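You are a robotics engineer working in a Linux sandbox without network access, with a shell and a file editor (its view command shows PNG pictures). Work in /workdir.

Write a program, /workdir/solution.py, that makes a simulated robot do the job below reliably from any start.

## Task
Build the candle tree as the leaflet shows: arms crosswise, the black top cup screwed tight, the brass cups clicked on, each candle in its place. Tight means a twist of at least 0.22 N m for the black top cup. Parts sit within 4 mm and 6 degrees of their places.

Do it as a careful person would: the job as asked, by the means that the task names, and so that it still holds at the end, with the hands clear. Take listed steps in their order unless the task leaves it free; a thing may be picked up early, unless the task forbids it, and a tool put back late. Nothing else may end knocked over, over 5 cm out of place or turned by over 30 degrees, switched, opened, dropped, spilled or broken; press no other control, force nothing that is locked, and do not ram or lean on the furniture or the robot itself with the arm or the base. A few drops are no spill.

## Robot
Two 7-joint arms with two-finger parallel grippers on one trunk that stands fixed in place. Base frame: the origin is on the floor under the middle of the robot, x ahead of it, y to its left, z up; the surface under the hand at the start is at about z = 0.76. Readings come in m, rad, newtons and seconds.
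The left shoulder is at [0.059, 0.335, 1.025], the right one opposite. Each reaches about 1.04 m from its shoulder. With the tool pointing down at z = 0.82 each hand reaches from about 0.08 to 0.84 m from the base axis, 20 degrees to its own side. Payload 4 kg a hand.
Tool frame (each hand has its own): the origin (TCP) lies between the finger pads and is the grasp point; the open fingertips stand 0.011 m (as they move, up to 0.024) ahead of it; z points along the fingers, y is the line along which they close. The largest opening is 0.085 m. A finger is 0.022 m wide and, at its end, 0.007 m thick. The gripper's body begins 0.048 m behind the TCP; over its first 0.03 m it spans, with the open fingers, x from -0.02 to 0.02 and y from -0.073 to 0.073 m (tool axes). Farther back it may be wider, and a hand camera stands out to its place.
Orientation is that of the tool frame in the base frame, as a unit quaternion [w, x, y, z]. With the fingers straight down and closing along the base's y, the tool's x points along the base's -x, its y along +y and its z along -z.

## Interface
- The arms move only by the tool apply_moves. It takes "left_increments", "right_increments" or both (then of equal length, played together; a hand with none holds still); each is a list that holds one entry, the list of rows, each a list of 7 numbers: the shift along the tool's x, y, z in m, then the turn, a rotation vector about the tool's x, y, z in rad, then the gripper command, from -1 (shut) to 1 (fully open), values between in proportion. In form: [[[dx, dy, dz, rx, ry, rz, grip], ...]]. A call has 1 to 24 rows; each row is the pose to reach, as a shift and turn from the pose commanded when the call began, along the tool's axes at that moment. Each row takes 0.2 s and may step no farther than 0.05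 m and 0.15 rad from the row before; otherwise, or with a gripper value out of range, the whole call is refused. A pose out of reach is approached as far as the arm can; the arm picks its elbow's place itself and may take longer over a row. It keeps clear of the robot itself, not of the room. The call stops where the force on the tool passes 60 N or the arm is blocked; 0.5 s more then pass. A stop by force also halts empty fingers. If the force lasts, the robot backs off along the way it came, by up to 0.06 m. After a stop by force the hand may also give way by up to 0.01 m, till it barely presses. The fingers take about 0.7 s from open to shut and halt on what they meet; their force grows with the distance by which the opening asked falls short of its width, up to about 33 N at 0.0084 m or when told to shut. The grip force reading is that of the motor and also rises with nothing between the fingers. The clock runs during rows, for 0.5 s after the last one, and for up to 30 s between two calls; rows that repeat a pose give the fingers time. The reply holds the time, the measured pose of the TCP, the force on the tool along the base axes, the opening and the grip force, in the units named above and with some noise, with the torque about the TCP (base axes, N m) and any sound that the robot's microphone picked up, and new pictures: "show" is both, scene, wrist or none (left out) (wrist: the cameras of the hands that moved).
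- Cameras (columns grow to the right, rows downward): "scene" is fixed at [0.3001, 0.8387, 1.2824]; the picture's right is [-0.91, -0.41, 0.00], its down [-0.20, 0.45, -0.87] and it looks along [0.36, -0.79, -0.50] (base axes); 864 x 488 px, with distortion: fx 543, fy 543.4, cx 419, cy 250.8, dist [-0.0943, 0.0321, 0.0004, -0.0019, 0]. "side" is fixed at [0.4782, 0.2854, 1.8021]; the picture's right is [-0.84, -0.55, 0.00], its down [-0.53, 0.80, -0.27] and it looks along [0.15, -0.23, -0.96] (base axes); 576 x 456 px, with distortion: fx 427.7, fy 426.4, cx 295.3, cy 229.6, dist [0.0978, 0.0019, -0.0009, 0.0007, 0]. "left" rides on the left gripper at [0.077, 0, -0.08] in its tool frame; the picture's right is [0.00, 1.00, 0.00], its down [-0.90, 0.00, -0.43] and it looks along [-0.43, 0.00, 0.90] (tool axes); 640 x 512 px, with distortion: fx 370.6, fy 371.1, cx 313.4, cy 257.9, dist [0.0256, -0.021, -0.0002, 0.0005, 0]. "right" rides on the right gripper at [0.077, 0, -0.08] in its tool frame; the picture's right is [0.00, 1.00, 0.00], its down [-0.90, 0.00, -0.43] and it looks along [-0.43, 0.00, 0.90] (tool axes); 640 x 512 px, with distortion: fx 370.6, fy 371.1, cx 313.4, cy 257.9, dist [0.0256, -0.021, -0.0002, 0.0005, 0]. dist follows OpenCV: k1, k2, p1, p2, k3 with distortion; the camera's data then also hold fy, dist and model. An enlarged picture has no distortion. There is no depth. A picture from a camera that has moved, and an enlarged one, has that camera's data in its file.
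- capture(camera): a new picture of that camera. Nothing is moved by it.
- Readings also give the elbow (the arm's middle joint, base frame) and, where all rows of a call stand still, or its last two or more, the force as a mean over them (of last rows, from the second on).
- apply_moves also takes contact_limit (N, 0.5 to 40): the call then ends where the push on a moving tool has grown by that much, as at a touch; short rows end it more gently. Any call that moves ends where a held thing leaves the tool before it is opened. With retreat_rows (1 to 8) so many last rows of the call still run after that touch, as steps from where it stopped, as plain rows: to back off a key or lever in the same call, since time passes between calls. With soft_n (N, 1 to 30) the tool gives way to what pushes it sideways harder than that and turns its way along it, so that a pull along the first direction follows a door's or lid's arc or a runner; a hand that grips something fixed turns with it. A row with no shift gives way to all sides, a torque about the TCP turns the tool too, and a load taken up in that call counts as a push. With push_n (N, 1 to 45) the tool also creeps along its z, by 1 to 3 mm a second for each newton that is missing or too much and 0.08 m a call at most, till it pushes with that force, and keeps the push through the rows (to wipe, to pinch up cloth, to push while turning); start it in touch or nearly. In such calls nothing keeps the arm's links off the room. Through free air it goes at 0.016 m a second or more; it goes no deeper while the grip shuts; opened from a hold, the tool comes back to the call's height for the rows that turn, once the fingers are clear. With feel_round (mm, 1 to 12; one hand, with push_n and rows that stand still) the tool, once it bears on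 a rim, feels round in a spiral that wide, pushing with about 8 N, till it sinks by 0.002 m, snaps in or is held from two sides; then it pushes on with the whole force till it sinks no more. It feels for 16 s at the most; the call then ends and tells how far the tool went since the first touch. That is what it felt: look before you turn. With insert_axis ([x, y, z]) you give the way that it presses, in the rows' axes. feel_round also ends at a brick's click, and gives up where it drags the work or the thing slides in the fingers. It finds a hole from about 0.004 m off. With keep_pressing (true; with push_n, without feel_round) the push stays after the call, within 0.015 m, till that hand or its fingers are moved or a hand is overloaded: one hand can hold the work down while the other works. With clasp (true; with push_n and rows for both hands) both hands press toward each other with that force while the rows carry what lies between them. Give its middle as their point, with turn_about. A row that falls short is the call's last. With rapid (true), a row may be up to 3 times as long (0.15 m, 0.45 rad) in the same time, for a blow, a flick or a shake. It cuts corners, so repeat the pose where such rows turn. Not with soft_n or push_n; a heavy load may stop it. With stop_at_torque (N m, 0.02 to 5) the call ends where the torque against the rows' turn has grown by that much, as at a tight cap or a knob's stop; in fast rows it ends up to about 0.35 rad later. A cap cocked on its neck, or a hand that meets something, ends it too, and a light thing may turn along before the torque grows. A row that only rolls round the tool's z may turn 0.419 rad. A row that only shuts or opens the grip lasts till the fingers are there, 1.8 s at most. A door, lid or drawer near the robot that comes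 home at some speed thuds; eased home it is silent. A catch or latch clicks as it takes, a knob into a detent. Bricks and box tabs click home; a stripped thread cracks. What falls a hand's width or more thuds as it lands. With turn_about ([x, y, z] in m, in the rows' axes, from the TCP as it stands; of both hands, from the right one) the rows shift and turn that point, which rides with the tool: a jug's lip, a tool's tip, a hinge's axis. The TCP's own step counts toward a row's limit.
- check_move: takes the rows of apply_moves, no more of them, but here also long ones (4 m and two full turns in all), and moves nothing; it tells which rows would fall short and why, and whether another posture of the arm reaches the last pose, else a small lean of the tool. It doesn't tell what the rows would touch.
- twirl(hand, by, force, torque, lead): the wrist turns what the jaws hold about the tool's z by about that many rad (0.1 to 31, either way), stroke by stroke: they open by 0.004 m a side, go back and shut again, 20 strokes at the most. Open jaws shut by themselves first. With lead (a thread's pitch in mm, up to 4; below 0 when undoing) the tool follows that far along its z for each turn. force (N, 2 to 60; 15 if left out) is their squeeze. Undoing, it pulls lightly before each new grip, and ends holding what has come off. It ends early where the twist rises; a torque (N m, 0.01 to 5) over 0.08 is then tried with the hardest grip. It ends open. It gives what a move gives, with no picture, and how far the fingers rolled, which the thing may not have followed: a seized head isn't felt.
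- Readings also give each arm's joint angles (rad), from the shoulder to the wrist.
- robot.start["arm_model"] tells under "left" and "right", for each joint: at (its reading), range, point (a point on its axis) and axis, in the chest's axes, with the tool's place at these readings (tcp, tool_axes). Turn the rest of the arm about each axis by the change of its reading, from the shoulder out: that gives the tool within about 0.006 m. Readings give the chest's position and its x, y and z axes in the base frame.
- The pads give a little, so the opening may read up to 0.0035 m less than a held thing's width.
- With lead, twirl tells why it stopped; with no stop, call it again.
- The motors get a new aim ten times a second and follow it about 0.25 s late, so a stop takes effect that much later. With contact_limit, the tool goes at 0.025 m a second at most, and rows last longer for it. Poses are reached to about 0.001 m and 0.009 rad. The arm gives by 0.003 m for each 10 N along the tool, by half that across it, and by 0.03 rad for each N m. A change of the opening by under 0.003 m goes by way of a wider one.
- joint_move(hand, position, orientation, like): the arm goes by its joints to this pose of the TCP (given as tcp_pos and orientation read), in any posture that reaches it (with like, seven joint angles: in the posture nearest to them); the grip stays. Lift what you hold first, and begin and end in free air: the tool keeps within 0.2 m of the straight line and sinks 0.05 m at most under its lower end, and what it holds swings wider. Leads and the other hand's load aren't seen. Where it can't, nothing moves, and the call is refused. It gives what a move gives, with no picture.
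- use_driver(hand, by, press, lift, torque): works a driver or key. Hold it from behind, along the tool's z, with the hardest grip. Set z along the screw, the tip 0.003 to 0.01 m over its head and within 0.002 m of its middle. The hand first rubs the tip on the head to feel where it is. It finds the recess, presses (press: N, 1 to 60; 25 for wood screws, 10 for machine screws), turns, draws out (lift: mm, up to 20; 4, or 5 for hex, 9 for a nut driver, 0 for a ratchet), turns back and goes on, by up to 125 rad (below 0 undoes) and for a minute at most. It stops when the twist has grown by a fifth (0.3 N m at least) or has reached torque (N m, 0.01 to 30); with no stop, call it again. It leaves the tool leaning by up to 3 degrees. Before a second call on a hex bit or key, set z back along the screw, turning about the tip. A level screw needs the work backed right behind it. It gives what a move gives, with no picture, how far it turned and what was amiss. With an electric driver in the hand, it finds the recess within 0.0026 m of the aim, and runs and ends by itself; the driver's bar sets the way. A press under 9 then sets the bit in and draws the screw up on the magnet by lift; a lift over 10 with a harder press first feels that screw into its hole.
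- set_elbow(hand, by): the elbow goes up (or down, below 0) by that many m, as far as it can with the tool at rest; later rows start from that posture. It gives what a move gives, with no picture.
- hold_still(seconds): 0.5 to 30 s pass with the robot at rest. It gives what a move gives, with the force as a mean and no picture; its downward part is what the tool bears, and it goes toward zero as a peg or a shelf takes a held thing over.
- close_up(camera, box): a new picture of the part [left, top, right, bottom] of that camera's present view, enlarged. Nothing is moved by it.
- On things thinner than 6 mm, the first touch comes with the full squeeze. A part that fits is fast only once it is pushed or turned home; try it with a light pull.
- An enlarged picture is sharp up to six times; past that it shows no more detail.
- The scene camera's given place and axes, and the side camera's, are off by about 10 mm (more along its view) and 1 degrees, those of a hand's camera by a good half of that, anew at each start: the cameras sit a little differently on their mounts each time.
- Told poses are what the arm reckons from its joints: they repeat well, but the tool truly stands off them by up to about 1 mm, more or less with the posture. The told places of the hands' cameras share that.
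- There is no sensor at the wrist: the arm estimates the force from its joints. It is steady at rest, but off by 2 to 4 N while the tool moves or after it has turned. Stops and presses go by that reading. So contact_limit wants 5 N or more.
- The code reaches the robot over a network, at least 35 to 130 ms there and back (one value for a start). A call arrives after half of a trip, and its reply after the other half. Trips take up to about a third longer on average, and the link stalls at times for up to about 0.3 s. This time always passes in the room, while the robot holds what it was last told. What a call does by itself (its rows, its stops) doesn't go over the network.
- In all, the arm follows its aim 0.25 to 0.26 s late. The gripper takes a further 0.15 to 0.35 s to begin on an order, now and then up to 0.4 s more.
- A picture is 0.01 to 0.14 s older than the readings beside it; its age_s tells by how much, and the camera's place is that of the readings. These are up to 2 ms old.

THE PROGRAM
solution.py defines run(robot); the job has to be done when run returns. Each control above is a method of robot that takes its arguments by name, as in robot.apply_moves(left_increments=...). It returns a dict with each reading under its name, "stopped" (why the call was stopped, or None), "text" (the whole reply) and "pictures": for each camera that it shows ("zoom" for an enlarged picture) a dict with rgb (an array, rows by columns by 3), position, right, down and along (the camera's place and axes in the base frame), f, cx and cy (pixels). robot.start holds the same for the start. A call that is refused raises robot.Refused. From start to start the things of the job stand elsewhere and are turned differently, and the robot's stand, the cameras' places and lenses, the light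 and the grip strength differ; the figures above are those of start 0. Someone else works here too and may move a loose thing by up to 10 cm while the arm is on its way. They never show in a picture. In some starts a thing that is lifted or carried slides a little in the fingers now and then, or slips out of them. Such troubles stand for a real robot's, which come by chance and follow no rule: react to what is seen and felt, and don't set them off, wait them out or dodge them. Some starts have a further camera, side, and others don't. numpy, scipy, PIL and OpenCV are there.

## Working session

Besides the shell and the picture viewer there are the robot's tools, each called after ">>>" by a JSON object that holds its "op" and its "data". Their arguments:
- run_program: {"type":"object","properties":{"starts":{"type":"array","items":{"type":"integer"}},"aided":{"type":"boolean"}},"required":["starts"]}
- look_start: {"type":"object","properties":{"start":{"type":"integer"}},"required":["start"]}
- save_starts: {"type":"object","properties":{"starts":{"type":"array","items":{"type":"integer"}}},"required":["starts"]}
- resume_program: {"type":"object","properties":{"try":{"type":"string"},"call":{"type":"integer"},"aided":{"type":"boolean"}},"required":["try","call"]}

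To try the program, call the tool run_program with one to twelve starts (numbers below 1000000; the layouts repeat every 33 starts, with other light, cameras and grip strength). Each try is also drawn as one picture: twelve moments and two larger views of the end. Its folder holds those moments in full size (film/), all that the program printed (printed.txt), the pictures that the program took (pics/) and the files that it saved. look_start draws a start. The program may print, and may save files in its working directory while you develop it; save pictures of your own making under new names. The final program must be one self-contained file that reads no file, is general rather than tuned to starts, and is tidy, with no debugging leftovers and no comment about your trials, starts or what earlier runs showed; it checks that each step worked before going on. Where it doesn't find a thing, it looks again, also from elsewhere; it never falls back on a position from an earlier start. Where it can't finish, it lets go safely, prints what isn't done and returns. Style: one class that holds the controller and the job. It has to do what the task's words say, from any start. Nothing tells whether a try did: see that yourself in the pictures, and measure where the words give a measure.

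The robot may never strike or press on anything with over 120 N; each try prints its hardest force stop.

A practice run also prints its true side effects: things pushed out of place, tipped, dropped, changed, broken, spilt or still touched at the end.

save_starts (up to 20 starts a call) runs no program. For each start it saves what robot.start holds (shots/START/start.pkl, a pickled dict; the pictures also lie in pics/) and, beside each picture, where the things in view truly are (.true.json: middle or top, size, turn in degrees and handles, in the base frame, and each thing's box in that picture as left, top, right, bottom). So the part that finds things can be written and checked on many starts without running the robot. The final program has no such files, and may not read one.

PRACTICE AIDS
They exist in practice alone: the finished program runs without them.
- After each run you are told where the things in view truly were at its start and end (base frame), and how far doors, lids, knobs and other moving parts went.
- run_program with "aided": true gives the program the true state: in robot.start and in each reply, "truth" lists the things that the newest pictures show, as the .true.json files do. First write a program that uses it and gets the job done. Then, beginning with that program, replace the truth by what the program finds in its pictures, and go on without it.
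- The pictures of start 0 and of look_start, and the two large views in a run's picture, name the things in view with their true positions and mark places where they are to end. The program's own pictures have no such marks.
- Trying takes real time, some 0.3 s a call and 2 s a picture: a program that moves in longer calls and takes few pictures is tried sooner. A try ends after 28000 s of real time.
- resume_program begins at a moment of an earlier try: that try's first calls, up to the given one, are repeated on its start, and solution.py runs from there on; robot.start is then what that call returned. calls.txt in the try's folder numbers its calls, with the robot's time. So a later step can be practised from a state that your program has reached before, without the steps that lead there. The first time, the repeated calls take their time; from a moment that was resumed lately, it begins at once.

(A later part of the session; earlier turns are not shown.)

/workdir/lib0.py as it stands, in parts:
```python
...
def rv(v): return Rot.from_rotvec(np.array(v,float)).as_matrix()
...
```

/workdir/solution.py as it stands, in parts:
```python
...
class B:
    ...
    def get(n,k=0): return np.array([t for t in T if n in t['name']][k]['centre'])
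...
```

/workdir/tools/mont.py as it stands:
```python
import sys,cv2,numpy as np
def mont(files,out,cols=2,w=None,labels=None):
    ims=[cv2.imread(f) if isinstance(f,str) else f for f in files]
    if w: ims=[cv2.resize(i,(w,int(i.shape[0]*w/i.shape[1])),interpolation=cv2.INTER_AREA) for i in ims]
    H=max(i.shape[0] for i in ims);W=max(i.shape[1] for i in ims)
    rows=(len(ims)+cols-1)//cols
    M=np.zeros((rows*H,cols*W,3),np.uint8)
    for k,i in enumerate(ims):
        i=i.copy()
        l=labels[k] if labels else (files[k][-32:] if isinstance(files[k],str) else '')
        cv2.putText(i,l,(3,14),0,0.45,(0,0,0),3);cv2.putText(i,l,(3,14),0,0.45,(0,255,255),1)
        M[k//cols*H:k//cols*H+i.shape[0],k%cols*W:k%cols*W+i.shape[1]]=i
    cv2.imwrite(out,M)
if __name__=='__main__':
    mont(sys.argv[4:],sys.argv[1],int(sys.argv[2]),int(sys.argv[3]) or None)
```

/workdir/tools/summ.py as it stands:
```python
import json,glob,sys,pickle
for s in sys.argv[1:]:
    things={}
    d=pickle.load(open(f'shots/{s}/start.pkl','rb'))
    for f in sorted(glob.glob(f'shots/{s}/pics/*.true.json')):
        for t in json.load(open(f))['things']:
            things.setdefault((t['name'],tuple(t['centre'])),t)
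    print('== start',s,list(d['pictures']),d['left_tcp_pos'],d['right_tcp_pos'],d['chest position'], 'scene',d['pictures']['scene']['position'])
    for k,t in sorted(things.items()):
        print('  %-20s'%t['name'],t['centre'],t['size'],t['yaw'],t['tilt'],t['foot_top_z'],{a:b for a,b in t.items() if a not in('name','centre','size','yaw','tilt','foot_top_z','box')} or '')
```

View /workdir/v/a.png

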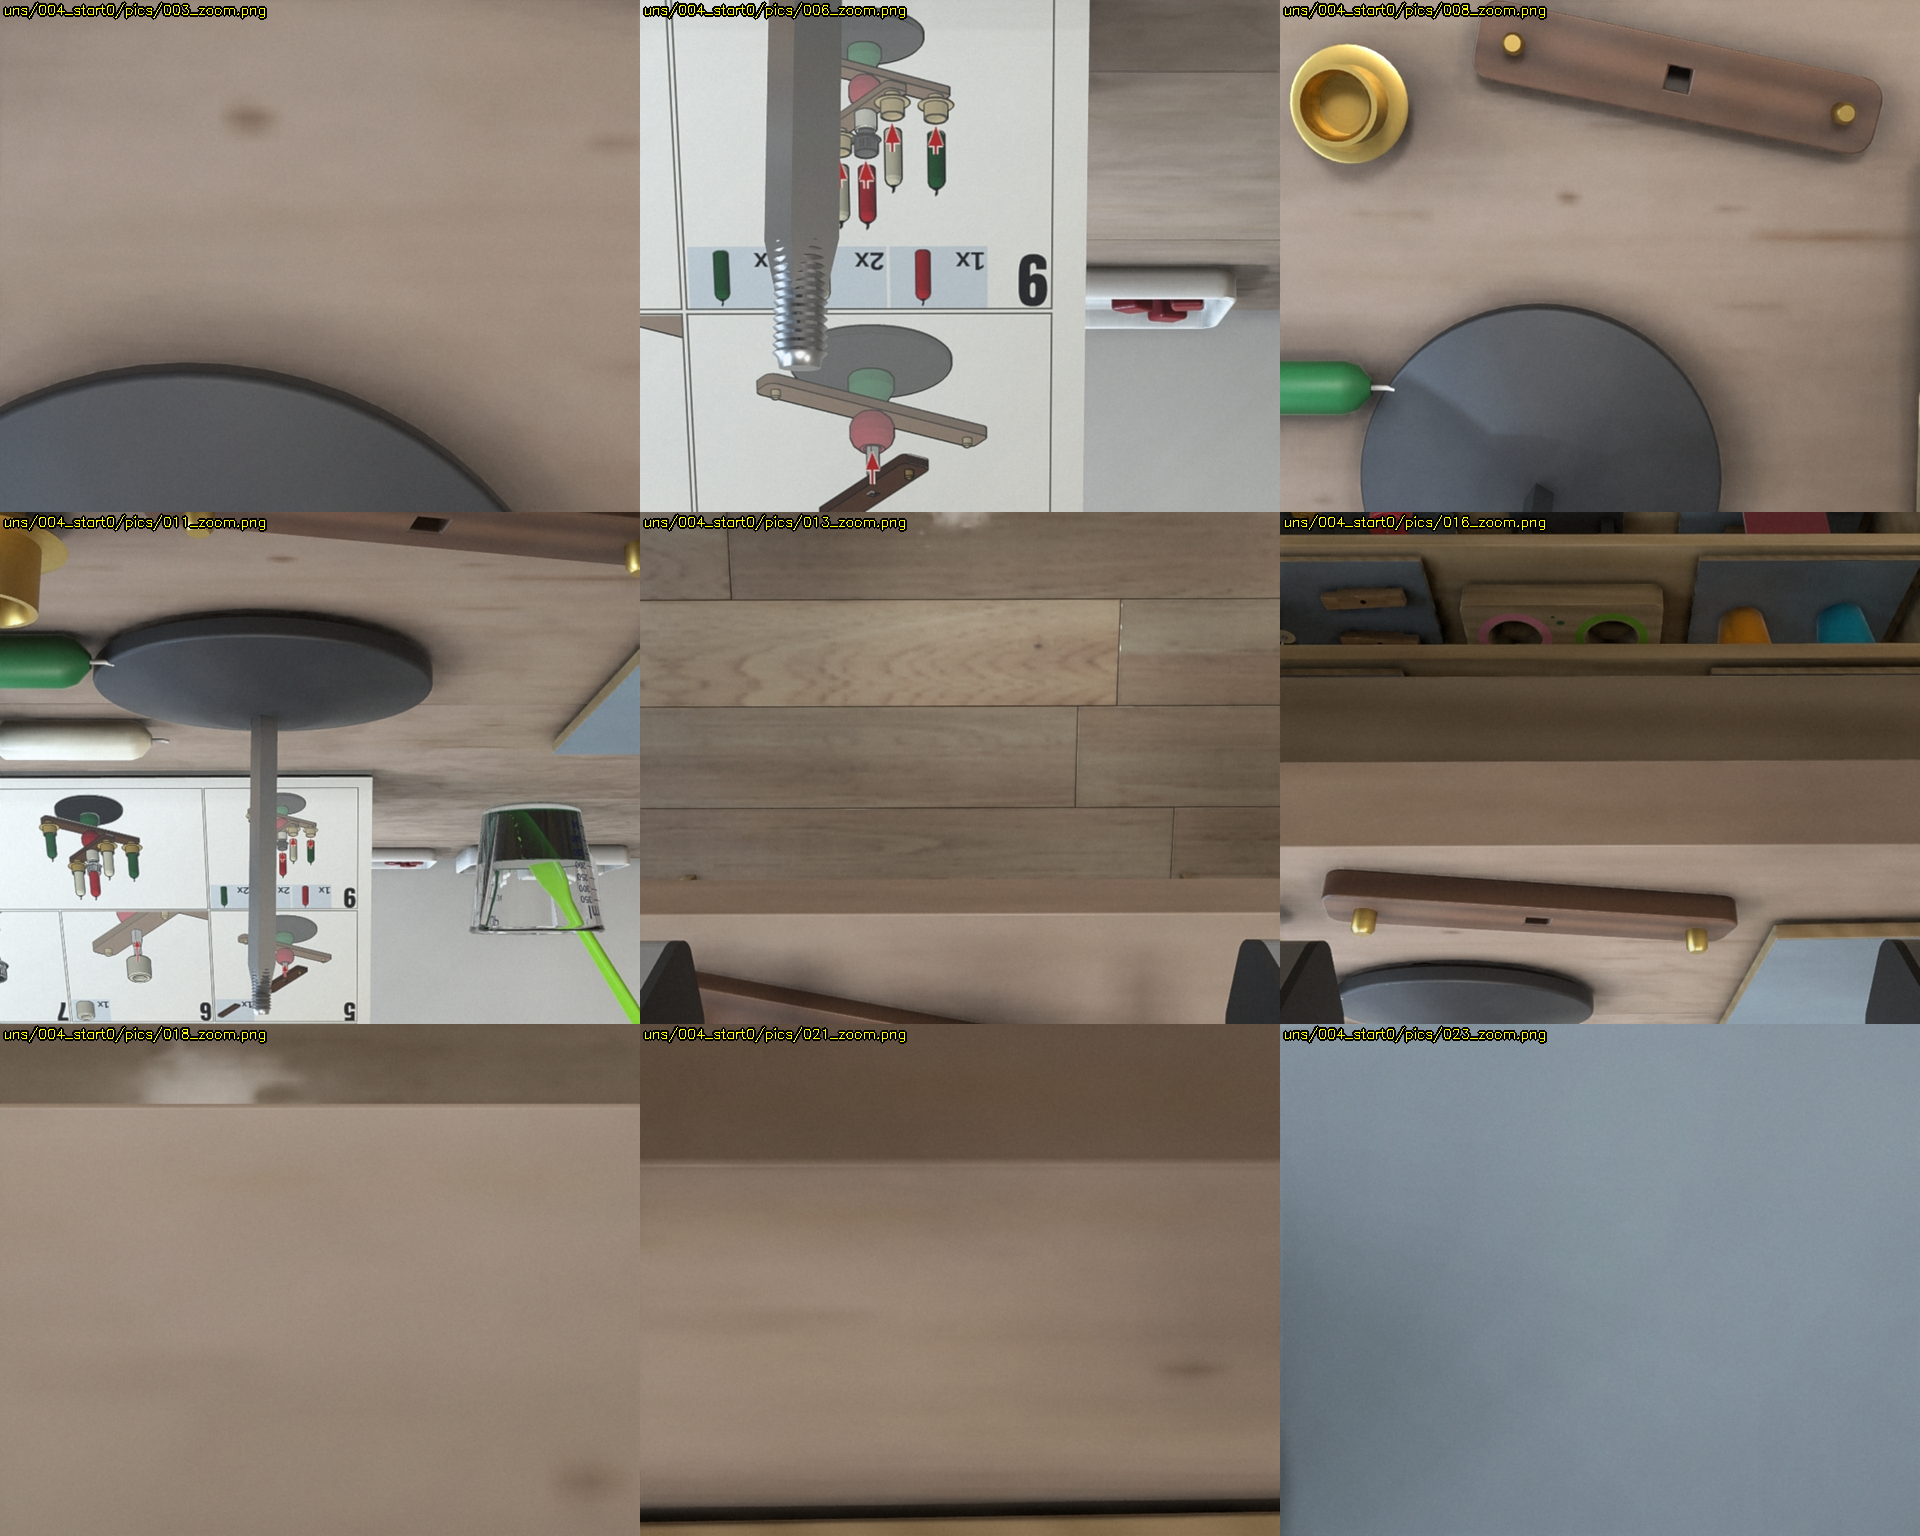

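View /workdir/v/b.png

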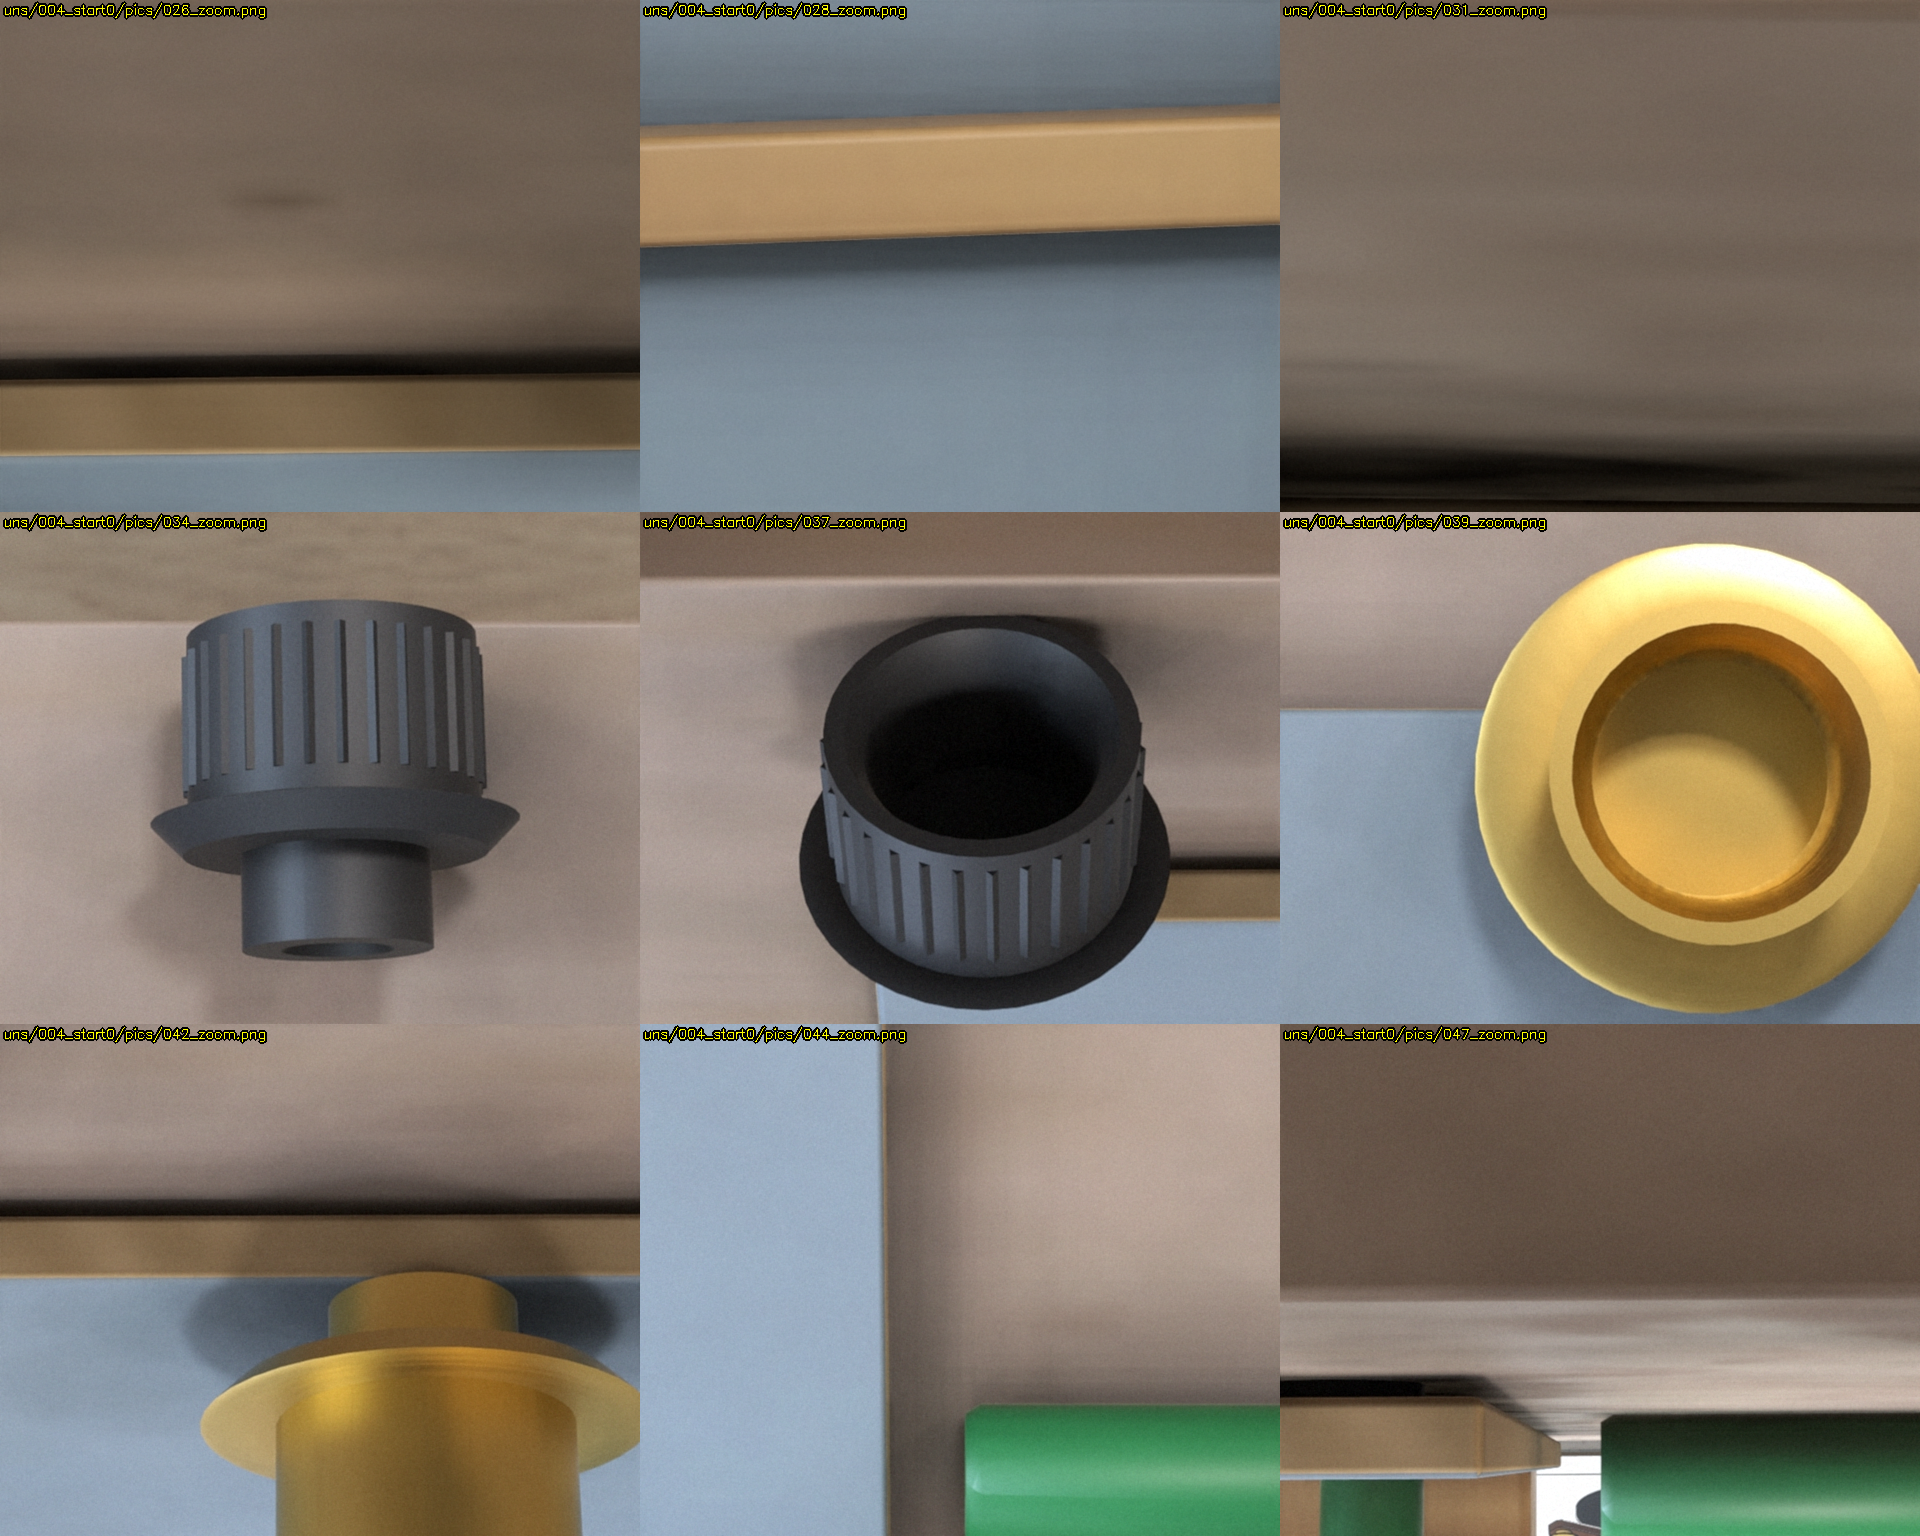

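```bash
cd /workdir; cat > tools/kin.py <<'E'
import pickle,numpy as np,sys
sys.path.insert(0,'.')
from lib0 import *
np.set_printoptions(precision=4,suppress=True)
for s in (0,5):
  d=pickle.load(open(f'shots/{s}/start.pkl','rb'))
  for h in('left','right'):
    m=d['arm_model'][h]
    R=np.eye(3);t=np.zeros(3)
    print(h)
    for a,p,q in zip(m['axis'],m['point'],m['at']):
        a=np.array(a);p=np.array(p)
        print('  ',R@a,R@p+t)
        Q=rv(-q*a/np.linalg.norm(a)); t=t+R@(p-Q@p); R=R@Q
    print(R@m['tcp']+t); print(R@np.array(m['tool_axes']).T)
E
python3 tools/kin.py | head -26; grep -h "out of reach\|STOP" runs/004_start0/printed.txt
```

```text
left
   [ 0.  0. -1.] [ 0.06    0.33   -0.1284]
   [0. 1. 0.] [ 0.06    0.3354 -0.    ]
   [-0.  0.  1.] [0.06   0.3417 0.2104]
   [ 0.  1. -0.] [0.06   0.3354 0.4207]
   [0.     0.0001 1.    ] [0.06   0.329  0.6291]
   [0.0001 1.     0.    ] [0.06   0.3289 0.735 ]
   [ 0.     -0.0001  1.    ] [0.0599 0.3286 0.9025]
[0.06   0.3287 1.0445]
[[-1.     -0.0002  0.    ]
 [ 0.0002 -1.     -0.0001]
 [ 0.     -0.0001  1.    ]]
right
   [0. 0. 1.] [ 0.06   -0.33   -0.1284]
   [-0.0001  1.      0.    ] [ 0.06   -0.3354  0.    ]
   [ 0.0001 -0.     -1.    ] [ 0.06   -0.3417  0.2104]
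   [-0.0002  1.0001  0.    ] [ 0.0599 -0.3354  0.4208]
   [ 0.      0.0001 -1.    ] [ 0.0599 -0.329   0.6292]
   [-0.0002  1.      0.0001] [ 0.0599 -0.3288  0.7352]
   [-0.0001  0.0001 -1.    ] [ 0.0599 -0.3287  0.9027]
[ 0.06   -0.3287  1.0447]
[[-1.      0.0002  0.0001]
 [-0.0002 -1.     -0.0001]
 [ 0.0001 -0.0001  1.    ]]
left
   [ 0.  0. -1.] [ 0.06    0.33   -0.1284]
left hand out of reach, approached as far as the arm can: row 5 (row 5: joint 6 at its end (1 is at the shoulder); short by 0.009 m and 0.017 rad)
left hand out of reach, approached as far as the arm can: row 7 (row 7: joint 4 at its end (1 is at the shoulder); short by 0.006 m and 0.07 rad)
left hand out of reach, approached as far as the arm can: row 8 (row 8: joint 6, 7 at its end (1 is at the shoulder); short by 0.003 m and 0.017 rad)
left hand out of reach, approached as far as the arm can: row 8 (row 8: joint 7 at its end (1 is at the shoulder); short by 0.012 m and 0.07 rad)
left hand out of reach, approached as far as the arm can: row 4 (row 4: joint 4 at its end (1 is at the shoulder); short by 0.035 m and 0.052 rad)
right hand out of reach, approached as far as the arm can: row 9 (row 9: joint 4 at its end (1 is at the shoulder); short by 0.012 m and 0.105 rad)
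right hand out of reach, approached as far as the arm can: row 9 (row 9: joint 6 at its end (1 is at the shoulder); short by 0.016 m and 0.087 rad)
right hand out of reach, approached as far as the arm can: row 8 (row 8: joint 4 at its end (1 is at the shoulder); short by 0.029 m and 0.14 rad)
```

```bash
cd /workdir; cat > lib0.py <<'E'
import numpy as np, cv2, pickle, time, os
from scipy.spatial.transform import Rotation as Rot
np.set_printoptions(precision=4,suppress=True,linewidth=160)
def q2R(q): return Rot.from_quat([q[1],q[2],q[3],q[0]]).as_matrix()
def R2q(R):
    q=Rot.from_matrix(R).as_quat(); return [float(x) for x in (q[3],q[0],q[1],q[2])]
def rv(v): return Rot.from_rotvec(np.array(v,float)).as_matrix()
def unit(v): v=np.array(v,float); return v/np.linalg.norm(v)
DOWN=np.diag([-1.,1,-1])
def pose(az,tilt,flip=False):
    # tool z leans toward azimuth az; camera on the upper (far) side unless flip
    R=rv([0,0,az])@rv([0,-tilt,0])@np.diag([1.,-1,-1])
    return R@np.diag([-1.,-1,1]) if flip else R
LOG=open('log.txt','w')
def log(*a): print(*a,file=LOG); LOG.flush()
class B:
    def __init__(s,robot):
        s.r=robot; s.last=robot.start; s.p={};s.R={}
        s.g={h:1. for h in('left','right')}
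        if 'left_tcp_pos' not in s.last: s.last=robot.hold_still(seconds=0.5)
        s.sync()
    def sync(s):
        for h in('left','right'):
            s.p[h]=np.array(s.last[h+'_tcp_pos']); s.R[h]=q2R(s.last[h+'_orientation'])
    def note(s,h,tag=''):
        r=s.last
        extra=[l for l in r['text'].split('\n') if not l.startswith(('t:','left_','right_','chest')) and 'allow a turn' not in l]
        log(tag,h[0],'t',r['t'],'p',r[h+'_tcp_pos'],'F',r[h+'_contact_force'],'T',r[h+'_torque'],'w',r[h+'_width'],r[h+'_grasp_force'],'q',np.round(r[h+'_joint angles'],2),r['stopped'] or '',extra or '')
    def jm(s,h,p,R,like=None):
        like=like or ([0.3,0.5,0,1.3,0,1.2,0] if h=='left' else [0.3,0.5,0,1.3,0,1.2,0])
        s.last=s.r.joint_move(hand=h,position=[float(x) for x in p],orientation=R2q(R),like=like); s.sync(); s.note(h,'jm')
    def move(s,h,p=None,R=None,g=None,step=0.045,astep=0.14,hold=0,tag='mv',**kw):
        p=s.p[h] if p is None else np.array(p,float); R=s.R[h] if R is None else R
        if g is not None: s.g[h]=g
        p0,R0=s.p[h].copy(),s.R[h].copy()
        w=Rot.from_matrix(R0.T@R).as_rotvec()
        n=int(max(1,np.ceil(np.linalg.norm(p-p0)/step),np.ceil(np.linalg.norm(w)/astep)))
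        P=[(p0+(p-p0)*k/n,R0@rv(w*k/n)) for k in range(1,n+1)]+[(p,R)]*hold
        while P:
            c,P=P[:24],P[24:]
            rows=[[*(s.R[h].T@(a-s.p[h])),*Rot.from_matrix(s.R[h].T@b).as_rotvec(),s.g[h]] for a,b in c]
            rows=[[float(x) for x in r] for r in rows]
            s.last=s.r.apply_moves(**{h+'_increments':[rows]},**kw)
            s.sync()
            if s.last['stopped']: break
        s.note(h,tag+' e=%.1f/%.3f'%(1e3*np.linalg.norm(s.p[h]-p),np.linalg.norm(Rot.from_matrix(R.T@s.R[h]).as_rotvec())))
        return s.last
    def grip(s,h,w): return s.move(h,g=w/0.0425-1,hold=2,tag='grip')
    def cam_pose(s,target,dist,R):
        c=np.array(target)-dist*(R@np.array([-.433,0,.901]))
        return c-R@np.array([.077,0,-.08])
    def zoom(b,h,P,size):
        R=b.R[h]; c=b.p[h]+R@[.077,0,-.08]
        pic=dict(position=c,right=R@[0,1,0],down=R@[-.901,0,-.433],along=R@[-.433,0,.901],f=370,cx=320,cy=256)
        uv,z=proj(pic,P); w=max(54,pic['f']*size/z/2)
        return b.r.close_up(camera=h,box=[int(uv[0]-w),int(uv[1]-w*.8),int(uv[0]+w),int(uv[1]+w*.8)])
def proj(pic,P):
    d=np.array(P)-pic['position']; z=d@pic['along']
    return np.array([pic['cx']+pic['f']*(d@pic['right'])/z,pic['cy']+pic.get('fy',pic['f'])*(d@pic['down'])/z]).T,z
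def fixzoom(robot,cam,P,size):
    pic=robot.start['pictures'][cam] if cam in robot.start.get('pictures',{}) else robot.capture(camera=cam)['pictures'][cam]
    uv,z=proj(pic,P); w=pic['f']*size/z/2; a=pic['rgb'].shape[0]/pic['rgb'].shape[1]
    return robot.close_up(camera=cam,box=[int(max(0,uv[0]-w)),int(max(0,uv[1]-w*a)),int(uv[0]+w),int(uv[1]+w*a)])
E
python3 tools/summ.py 26 19 | grep -v taper
cat lib0.py > solution.py; cat >> solution.py <<'E'
def run(robot):
    b=B(robot)
    # right camera looks at the left gripper from the side and the front
    b.jm('left',[0.45,0.25,1.05],pose(0,0))
    Rr=pose(np.pi/2,np.pi/2+0.448)
    for target,Rl,ws in (([0.45,0.25,1.17],pose(0,0),(0.085,0.0)),([0.45,0.25,1.12],pose(np.pi/2,0),(0.085,0.06,0.04,0.02,0.0))):
        b.move('left',[0.45,0.25,1.05],Rl)
        b.jm('right',b.cam_pose(target,0.5,Rr),Rr)
        for w in ws:
            b.grip('left',w)
            b.zoom('right',target,0.55 if len(ws)==2 else 0.3)
    b.move('left',[0.45,0.25,1.05],pose(0,0))
    for w in (0.085,0.04,0.02,0.0):
        b.grip('left',w)
        robot.capture(camera='left')
E
```

```text
== start 26 ['scene', 'right', 'left', 'side'] [0.539, 0.0688, 1.0773] [0.4483, -0.3076, 1.061] [0.0001, -0.0001, 1.0248] scene [0.0302 1.1849 1.2809]
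  black top cup        [0.521, -0.396, 0.775] [0.035, 0.035, 0.03] 47.0 0 [0.76, 0.79] 
  brass candle cup     [0.419, -0.384, 0.775] [0.042, 0.042, 0.03] -8.0 0 [0.76, 0.79] 
  brass candle cup     [0.47, -0.156, 0.784] [0.042, 0.042, 0.03] -47.0 0 [0.769, 0.799] 
  brass candle cup     [0.533, -0.206, 0.784] [0.042, 0.042, 0.03] 92.0 0 [0.769, 0.799] 
  brass candle cup     [0.606, -0.086, 0.775] [0.042, 0.042, 0.03] -100.0 0 [0.76, 0.79] 
  candle tree base     [0.482, -0.005, 0.831] [0.14, 0.14, 0.142] 9.0 0 [0.76, 0.902] 
  long wooden arm      [0.571, 0.408, 0.773] [0.224, 0.028, 0.018] 13.0 21 [0.76, 0.787] 
  round red bead       [0.481, 0.118, 0.778] [0.039, 0.037, 0.036] -111.0 0 [0.76, 0.796] 
  short wooden arm     [0.563, 0.22, 0.778] [0.148, 0.028, 0.018] 77.0 0 [0.769, 0.787] 
  slim white bead      [0.401, 0.2, 0.772] [0.026, 0.025, 0.026] -94.0 90 [0.755, 0.79] 
  wide green bead      [0.391, 0.263, 0.775] [0.04, 0.038, 0.03] 142.0 0 [0.76, 0.79] 
== start 19 ['scene', 'right', 'left', 'side'] [0.4164, 0.1949, 1.0738] [0.4365, -0.1444, 1.0879] [-0.0002, -0.0001, 1.0248] scene [0.1391 0.9149 1.2132]
  black top cup        [0.525, -0.29, 0.775] [0.035, 0.035, 0.03] -6.0 0 [0.76, 0.79] 
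  brass candle cup     [0.442, -0.156, 0.775] [0.042, 0.042, 0.03] 164.0 0 [0.76, 0.79] 
  brass candle cup     [0.473, 0.063, 0.775] [0.042, 0.042, 0.03] -59.0 0 [0.76, 0.79] 
  brass candle cup     [0.473, 0.145, 0.775] [0.042, 0.042, 0.03] -172.0 0 [0.76, 0.79] 
  brass candle cup     [0.619, -0.014, 0.775] [0.042, 0.042, 0.03] -108.0 0 [0.76, 0.79] 
  candle tree base     [0.607, 0.101, 0.831] [0.14, 0.14, 0.142] -88.0 0 [0.76, 0.902] 
  long wooden arm      [0.554, 0.512, 0.776] [0.224, 0.028, 0.018] -154.0 6 [0.76, 0.792] 
  round red bead       [0.529, 0.253, 0.779] [0.039, 0.037, 0.036] 179.0 90 [0.754, 0.803] 
  short wooden arm     [0.549, 0.399, 0.785] [0.148, 0.028, 0.018] -173.0 6 [0.769, 0.802] 
  slim white bead      [0.65, 0.328, 0.782] [0.026, 0.025, 0.026] -76.0 0 [0.769, 0.795] 
  wide green bead      [0.457, 0.313, 0.78] [0.04, 0.038, 0.03] 79.0 19 [0.759, 0.801] 
```

>>> {"op": "run_program", "data": {"starts": [0], "aided": true}}

```text
start 0: the program crashed; ended at 9 s after 3 calls; force stops 0; side effects: none; picture: runs/005_start0/film.png
truly, at the start (base frame, m): candle tree base middle [0.708, 0.11, 0.831], turned -33.0 degrees; wide green bead middle [0.61, 0.356, 0.784], turned 110.0 degrees; round red bead middle [0.692, 0.387, 0.787], turned -6.0 degrees; slim white bead middle [0.783, 0.394, 0.782], turned -21.0 degrees; long wooden arm middle [0.696, 0.472, 0.776], turned 178.0 degrees; short wooden arm middle [0.554, 0.161, 0.769], turned 78.0 degrees; green taper candle middle [0.726, -0.075, 0.807], turned 49.0 degrees; green taper candle middle [0.67, 0.008, 0.77], turned 0.0 degrees; white taper candle middle [0.672, -0.196, 0.807], turned 75.0 degrees; white taper candle middle [0.801, 0.01, 0.77],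 turned 0.0 degrees; red taper candle middle [0.742, -0.116, 0.807], turned -167.0 degrees; black top cup middle [0.528, -0.228, 0.776], turned -99.0 degrees; brass candle cup middle [0.572, -0.118, 0.784], turned -132.0 degrees; brass candle cup middle [0.563, 0.043, 0.775], turned -19.0 degrees; brass candle cup middle [0.718, -0.311, 0.775], turned 102.0 degrees; brass candle cup middle [0.72, -0.198, 0.784], turned -90.0 degrees
truly, at the end (base frame, m): candle tree base middle [0.708, 0.11, 0.831], turned -33.0 degrees; wide green bead middle [0.61, 0.356, 0.784], turned 110.0 degrees; round red bead middle [0.692, 0.387, 0.787], turned -6.0 degrees; slim white bead middle [0.783, 0.394, 0.782], turned -21.0 degrees; long wooden arm middle [0.696, 0.472, 0.776], turned 178.0 degrees; short wooden arm middle [0.554, 0.161, 0.769], turned 78.0 degrees; green taper candle middle [0.726, -0.075, 0.807], turned 49.0 degrees; green taper candle middle [0.67, 0.008, 0.77], turned 0.0 degrees; white taper candle middle [0.672, -0.196, 0.807], turned 75.0 degrees; white taper candle middle [0.801, 0.01, 0.77], turned 0.0 degrees; red taper candle middle [0.742, -0.116, 0.807], turned -167.0 degrees; black top cup middle [0.528, -0.228, 0.776], turned -99.0 degrees; brass candle cup middle [0.572, -0.118, 0.784], turned -132.0 degrees; brass candle cup middle [0.563, 0.043, 0.775], turned -19.0 degrees; brass candle cup middle [0.718, -0.311, 0.775], turned 102.0 degrees; brass candle cup middle [0.72, -0.198, 0.784], turned -90.0 degrees
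Traceback (most recent call last):
  File "solution.py", line 71, in run
    b.jm('right',b.cam_pose(target,0.5,Rr),Rr)
    ~~~~^^^^^^^^^^^^^^^^^^^^^^^^^^^^^^^^^^^^^^
  File "solution.py", line 31, in jm
    s.last=s.r.joint_move(hand=h,position=[float(x) for x in p],orientation=R2q(R),like=like); s.sync(); s.note(h,'jm')
           ~~~~~~~~~~~~~~^^^^^^^^^^^^^^^^^^^^^^^^^^^^^^^^^^^^^^^^^^^^^^^^^^^^^^^^^^^^^^^^^^^^
Refused: it found no way there; nothing moved
```

```bash
cd /workdir; d=$(ls -d runs/* | tail -1); ls $d; cat $d/log.txt | cut -c1-220 | head -12
```

```text
calls.txt
film
film.png
log.txt
pics
printed.txt
solution.py
jm l t 8.6 p [0.4502, 0.2502, 1.0498] F [2.8, 2.4, -3.5] T [-0.24, 0.62, -0.34] w 0.0853 0.0 q [ 0.04  0.24 -0.2   1.58  0.05  1.34 -0.24]  
mv e=0.4/0.009 l t 9.3 p [0.45, 0.2502, 1.0496] F [2.1, 2.6, -3.6] T [-0.27, 0.54, -0.37] w 0.0853 0.0 q [ 0.04  0.23 -0.2   1.59  0.04  1.32 -0.25]  
```

```bash
cd /workdir; cat lib0.py > solution.py; cat >> solution.py <<'E'
def run(robot):
    b=B(robot)
    b.jm('left',[0.45,0.25,1.0],pose(0,0))
    Rr=pose(np.pi/2,np.pi/2-0.448,True)
    b.jm('right',b.cam_pose([0.45,0.25,1.14],0.5,Rr),Rr)
    for target,Rl,ws in (([0.45,0.25,1.14],pose(0,0),(0.085,0.0)),([0.45,0.25,1.07],pose(np.pi/2,0),(0.085,0.055,0.03,0.0))):
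        b.move('left',[0.45,0.25,1.0],Rl)
        b.move('right',b.cam_pose(target,0.5,Rr),Rr)
        for w in ws:
            b.grip('left',w)
            b.zoom('right',target if w or len(ws)>2 else [0.45,0.25,1.07],0.55 if len(ws)==2 and w else 0.3)
    b.move('left',[0.6,0.25,1.0],pose(0,0.7))
    for w in (0.085,0.03,0.0):
        b.grip('left',w)
        robot.capture(camera='left')
E
```

```text
(no output)
```

>>> {"op": "run_program", "data": {"starts": [0], "aided": true}}

```text
start 0: the program ran to its end; ended at 44 s after 25 calls; force stops 0; side effects: none; picture: runs/006_start0/film.png
truly, at the start (base frame, m): candle tree base middle [0.708, 0.11, 0.831], turned -33.0 degrees; wide green bead middle [0.61, 0.356, 0.784], turned 110.0 degrees; round red bead middle [0.692, 0.387, 0.787], turned -6.0 degrees; slim white bead middle [0.783, 0.394, 0.782], turned -21.0 degrees; long wooden arm middle [0.696, 0.472, 0.776], turned 178.0 degrees; short wooden arm middle [0.554, 0.161, 0.769], turned 78.0 degrees; green taper candle middle [0.726, -0.075, 0.807], turned 49.0 degrees; green taper candle middle [0.67, 0.008, 0.77], turned 0.0 degrees; white taper candle middle [0.672, -0.196, 0.807], turned 75.0 degrees; white taper candle middle [0.801, 0.01, 0.77], turned 0.0 degrees; red taper candle middle [0.742, -0.116, 0.807], turned -167.0 degrees; black top cup middle [0.528, -0.228, 0.776], turned -99.0 degrees; brass candle cup middle [0.572, -0.118, 0.784], turned -132.0 degrees; brass candle cup middle [0.563, 0.043, 0.775], turned -19.0 degrees; brass candle cup middle [0.718, -0.311, 0.775], turned 102.0 degrees; brass candle cup middle [0.72, -0.198, 0.784], turned -90.0 degrees
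truly, at the end (base frame, m): candle tree base middle [0.708, 0.11, 0.831], turned -33.0 degrees; wide green bead middle [0.61, 0.356, 0.784], turned 110.0 degrees; round red bead middle [0.692, 0.387, 0.787], turned -6.0 degrees; slim white bead middle [0.783, 0.394, 0.782], turned -21.0 degrees; long wooden arm middle [0.696, 0.472, 0.776], turned 178.0 degrees; short wooden arm middle [0.554, 0.161, 0.769], turned 78.0 degrees; green taper candle middle [0.726, -0.075, 0.807], turned 49.0 degrees; green taper candle middle [0.67, 0.008, 0.77], turned 0.0 degrees; white taper candle middle [0.672, -0.196, 0.807], turned 75.0 degrees; white taper candle middle [0.801, 0.01, 0.77], turned 0.0 degrees; red taper candle middle [0.742, -0.116, 0.807], turned -167.0 degrees; black top cup middle [0.528, -0.228, 0.776], turned -99.0 degrees; brass candle cup middle [0.572, -0.118, 0.784], turned -132.0 degrees; brass candle cup middle [0.563, 0.043, 0.775], turned -19.0 degrees; brass candle cup middle [0.718, -0.311, 0.775], turned 102.0 degrees; brass candle cup middle [0.72, -0.198, 0.784], turned -90.0 degrees
```

```bash
cd /workdir; d=$(ls -d runs/* | tail -1); cat $d/log.txt | cut -c1-220 | head -8;python3 tools/mont.py v/a.png 3 0 $(ls $d/pics/*.png | grep -v 000_)
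```

```text
jm l t 8.8 p [0.4502, 0.2502, 0.9997] F [2.7, 2.6, -2.3] T [-0.28, 0.65, -0.33] w 0.0853 0.0 q [-0.08  0.28 -0.35  1.7   0.1   1.18 -0.3 ]  
jm r t 19.8 p [0.45, -0.1445, 1.1749] F [-3.1, -1.8, 2.5] T [-0.33, -0.13, -0.42] w 0.0853 0.1 q [-0.18  0.26  0.07  1.71 -1.08  1.61 -1.1 ]  
mv e=0.4/0.003 l t 20.6 p [0.4502, 0.2502, 0.9997] F [2.7, 1.2, -2.5] T [0.02, 0.58, -0.36] w 0.0853 0.1 q [-0.08  0.28 -0.35  1.7   0.1   1.18 -0.3 ]  
mv e=0.1/0.003 r t 21.3 p [0.45, -0.1444, 1.1748] F [-3.2, -1.9, 2.9] T [-0.31, -0.21, -0.5] w 0.0853 0.0 q [-0.18  0.26  0.07  1.71 -1.08  1.61 -1.1 ]  
grip e=0.0/0.000 l t 22.5 p [0.4502, 0.2502, 0.9997] F [2.3, 1.2, -2.6] T [0.0, 0.54, -0.36] w 0.0853 0.1 q [-0.08  0.28 -0.35  1.7   0.1   1.18 -0.3 ]  
grip e=0.6/0.008 l t 24.6 p [0.4501, 0.2497, 1.0001] F [2.1, 2.4, -2.6] T [-0.07, 0.5, -0.31] w 0.0 25.1 q [-0.07  0.28 -0.35  1.7   0.11  1.18 -0.31]  
mv e=1.1/0.006 l t 27.6 p [0.449, 0.2505, 0.9999] F [1.5, 1.6, -1.6] T [-0.09, 0.48, -0.35] w 0.0 25.6 q [ 0.15  0.26 -0.06  1.71  0.01  1.17 -1.78]  
mv e=0.7/0.007 r t 28.7 p [0.4494, -0.1441, 1.1045] F [-1.6, -3.3, 1.6] T [-0.1, 0.01, -0.31] w 0.0853 0.1 q [-0.16  0.35  0.1   1.84 -1.09  1.53 -0.91]  
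```

View /workdir/v/a.png

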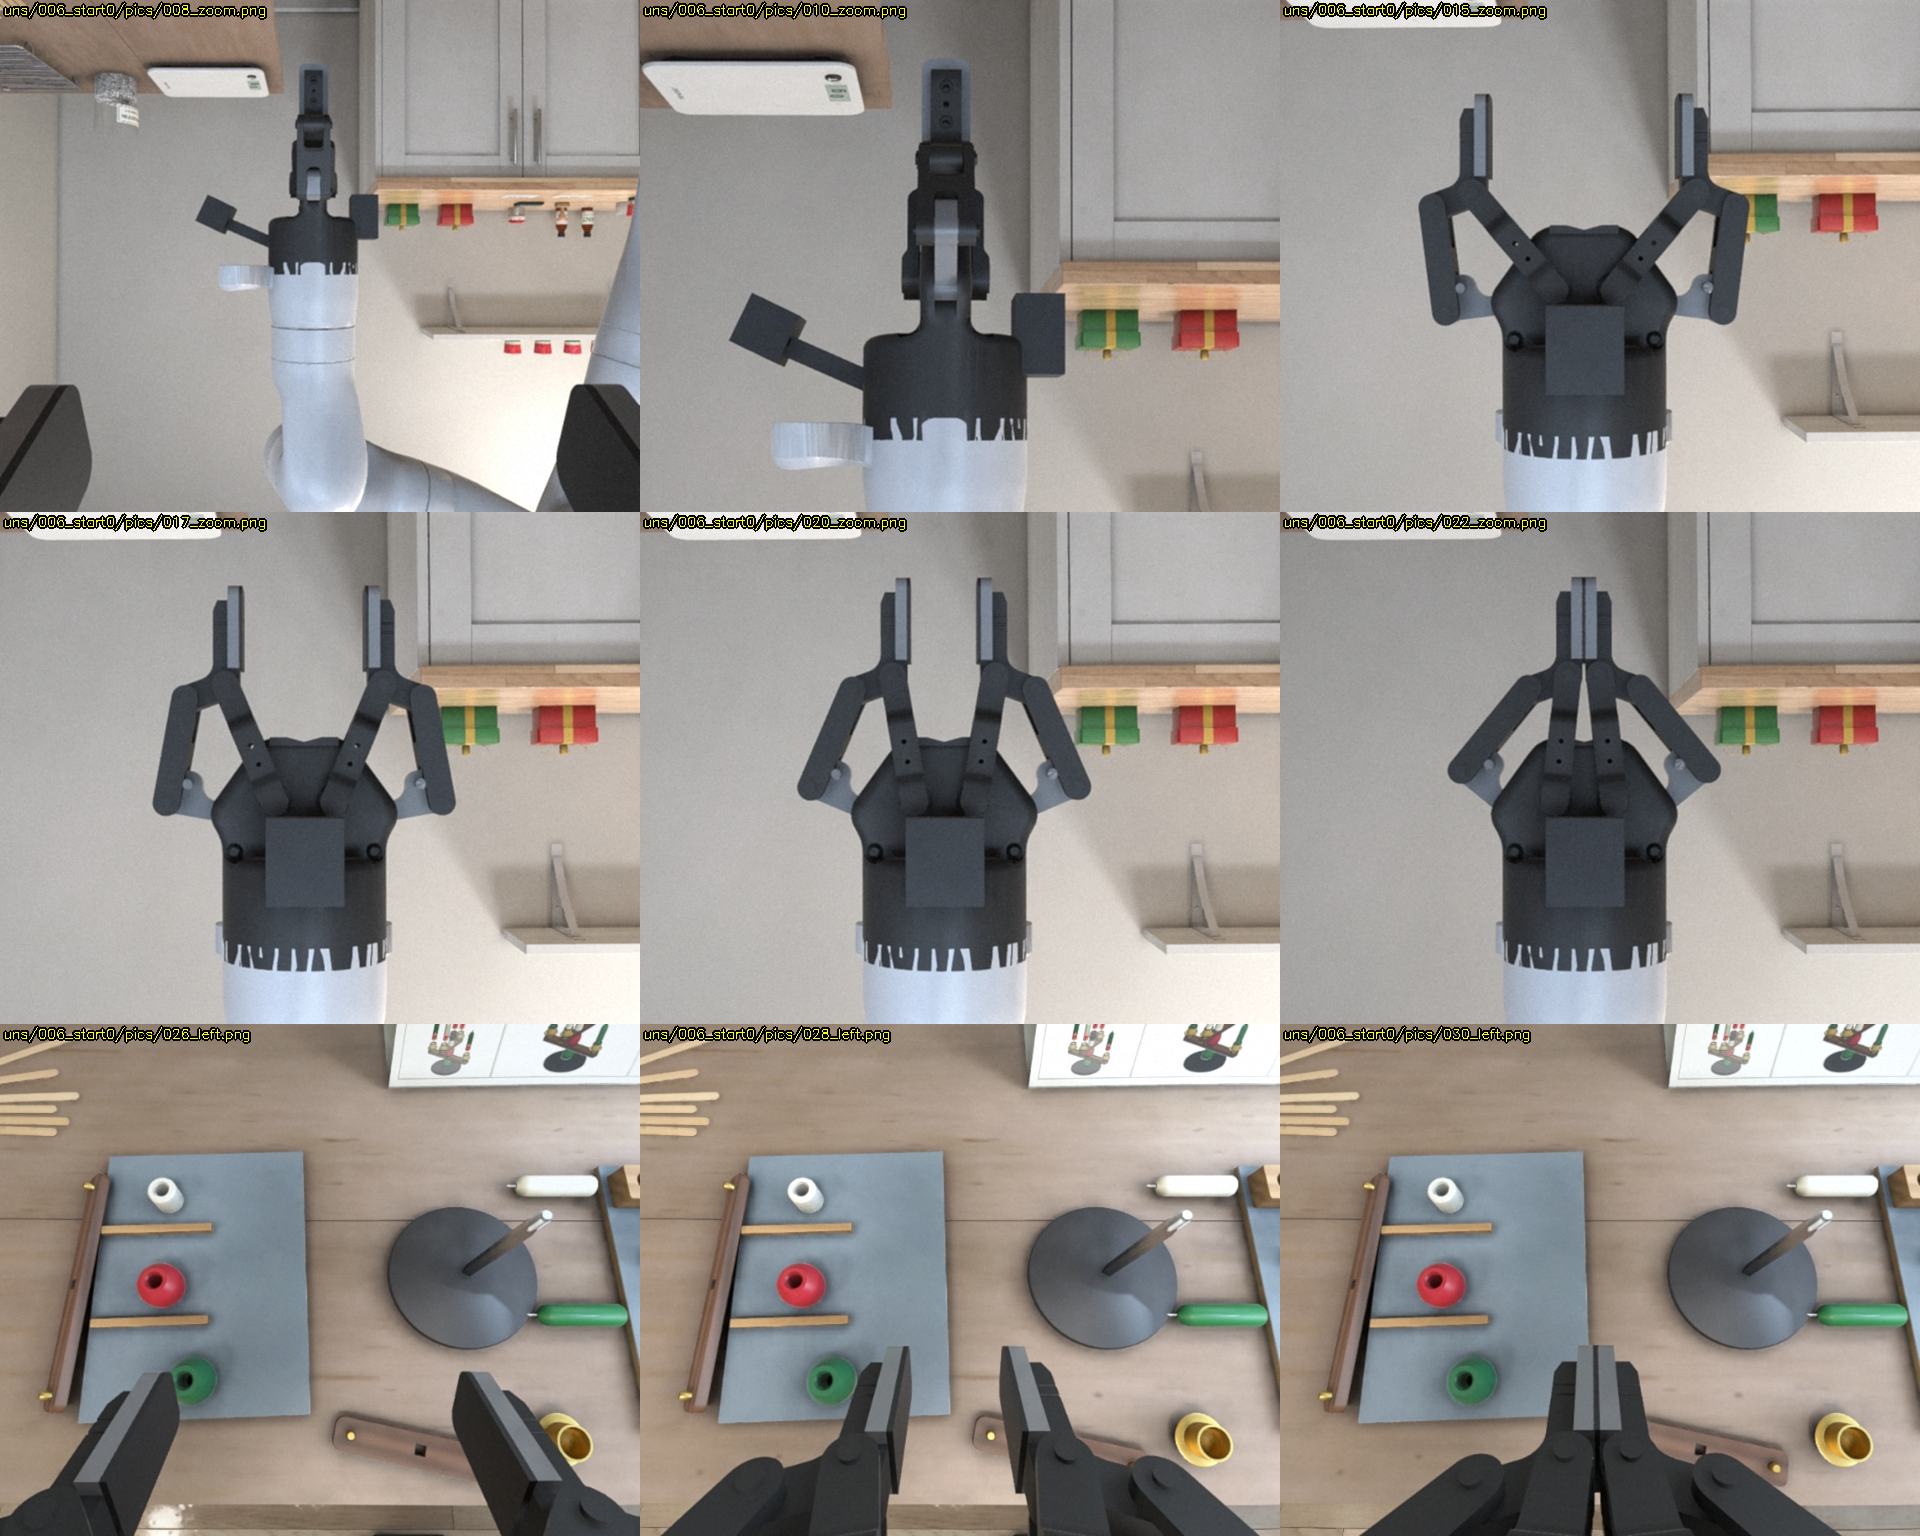

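```bash
cd /workdir; python3 tools/summ.py 19 | grep taper; cat lib0.py > solution.py; cat >> solution.py <<'E'
def run(robot):
    b=B(robot)
    T=robot.start['truth']
    def get(n,k=0): return np.array(sorted([t['centre'] for t in T if n in t['name']])[k])
    b.jm('left',[0.45,0.35,1.05],pose(0,0.5))
    b.jm('right',[0.45,-0.35,1.05],pose(0,0.5))
    L=[('left','base',0,0.06,0.05),('left','base',0,-0.02,0.22),('left','short',0,0,0.22),('left','long',0,0,0.3),('left','green bead',0,0,.075),('left','red bead',0,0,.075),('left','white bead',0,0,.07),
       ('right','black',0,0,0.07),('right','brass',0,0,.07),('right','red taper',0,0,0.13)]
    prev=None
    for h,n,k,dz,size in L:
        if prev and prev!=h: b.move(prev,[0.4,0.45,1.05],pose(0,0.5))
        prev=h
        P=get(n,k)+[0,0,dz]; R=pose(0,0.448)
        b.move(h,b.cam_pose(P,0.3 if n!='base' or dz<0 else 0.22,R),R)
        b.zoom(h,P,size)
    b.move('right',[0.4,-0.45,1.05],pose(0,0.5))
    prev=None
    for h,n,k,dz,size in L:
        if prev and prev!=h: b.move(prev,[0.3,0.45,1.05],pose(0,0.5))
        prev=h
        P=get(n,k)+[0,0,dz]
        az={'base':-0.5,'short':-1.2,'long':1.2,'green bead':1.3,'red bead':-1.3,'white bead':-0.6,'black':1.2,'brass':1.0,'red taper':0.8}[n]
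        R=pose(az,1.45)
        b.move(h,b.p[h]*[1,1,0]+[0,0,1.05]); p=b.cam_pose(P,0.3,R)
        b.move(h,p*[1,1,0]+[0,0,1.05],R)
        b.move(h,p,R)
        b.zoom(h,P,size)
E
```

```text
  green taper candle   [0.515, -0.197, 0.807] [0.02, 0.02, 0.076] -141.0 0 [0.769, 0.845] 
  green taper candle   [0.738, -0.23, 0.798] [0.02, 0.02, 0.076] 96.0 0 [0.76, 0.836] 
  red taper candle     [0.641, -0.19, 0.807] [0.02, 0.02, 0.076] 62.0 0 [0.769, 0.845] 
  white taper candle   [0.549, -0.093, 0.807] [0.02, 0.02, 0.076] 119.0 0 [0.769, 0.845] 
  white taper candle   [0.695, -0.068, 0.811] [0.02, 0.02, 0.076] -90.0 0 [0.773, 0.849] 
```

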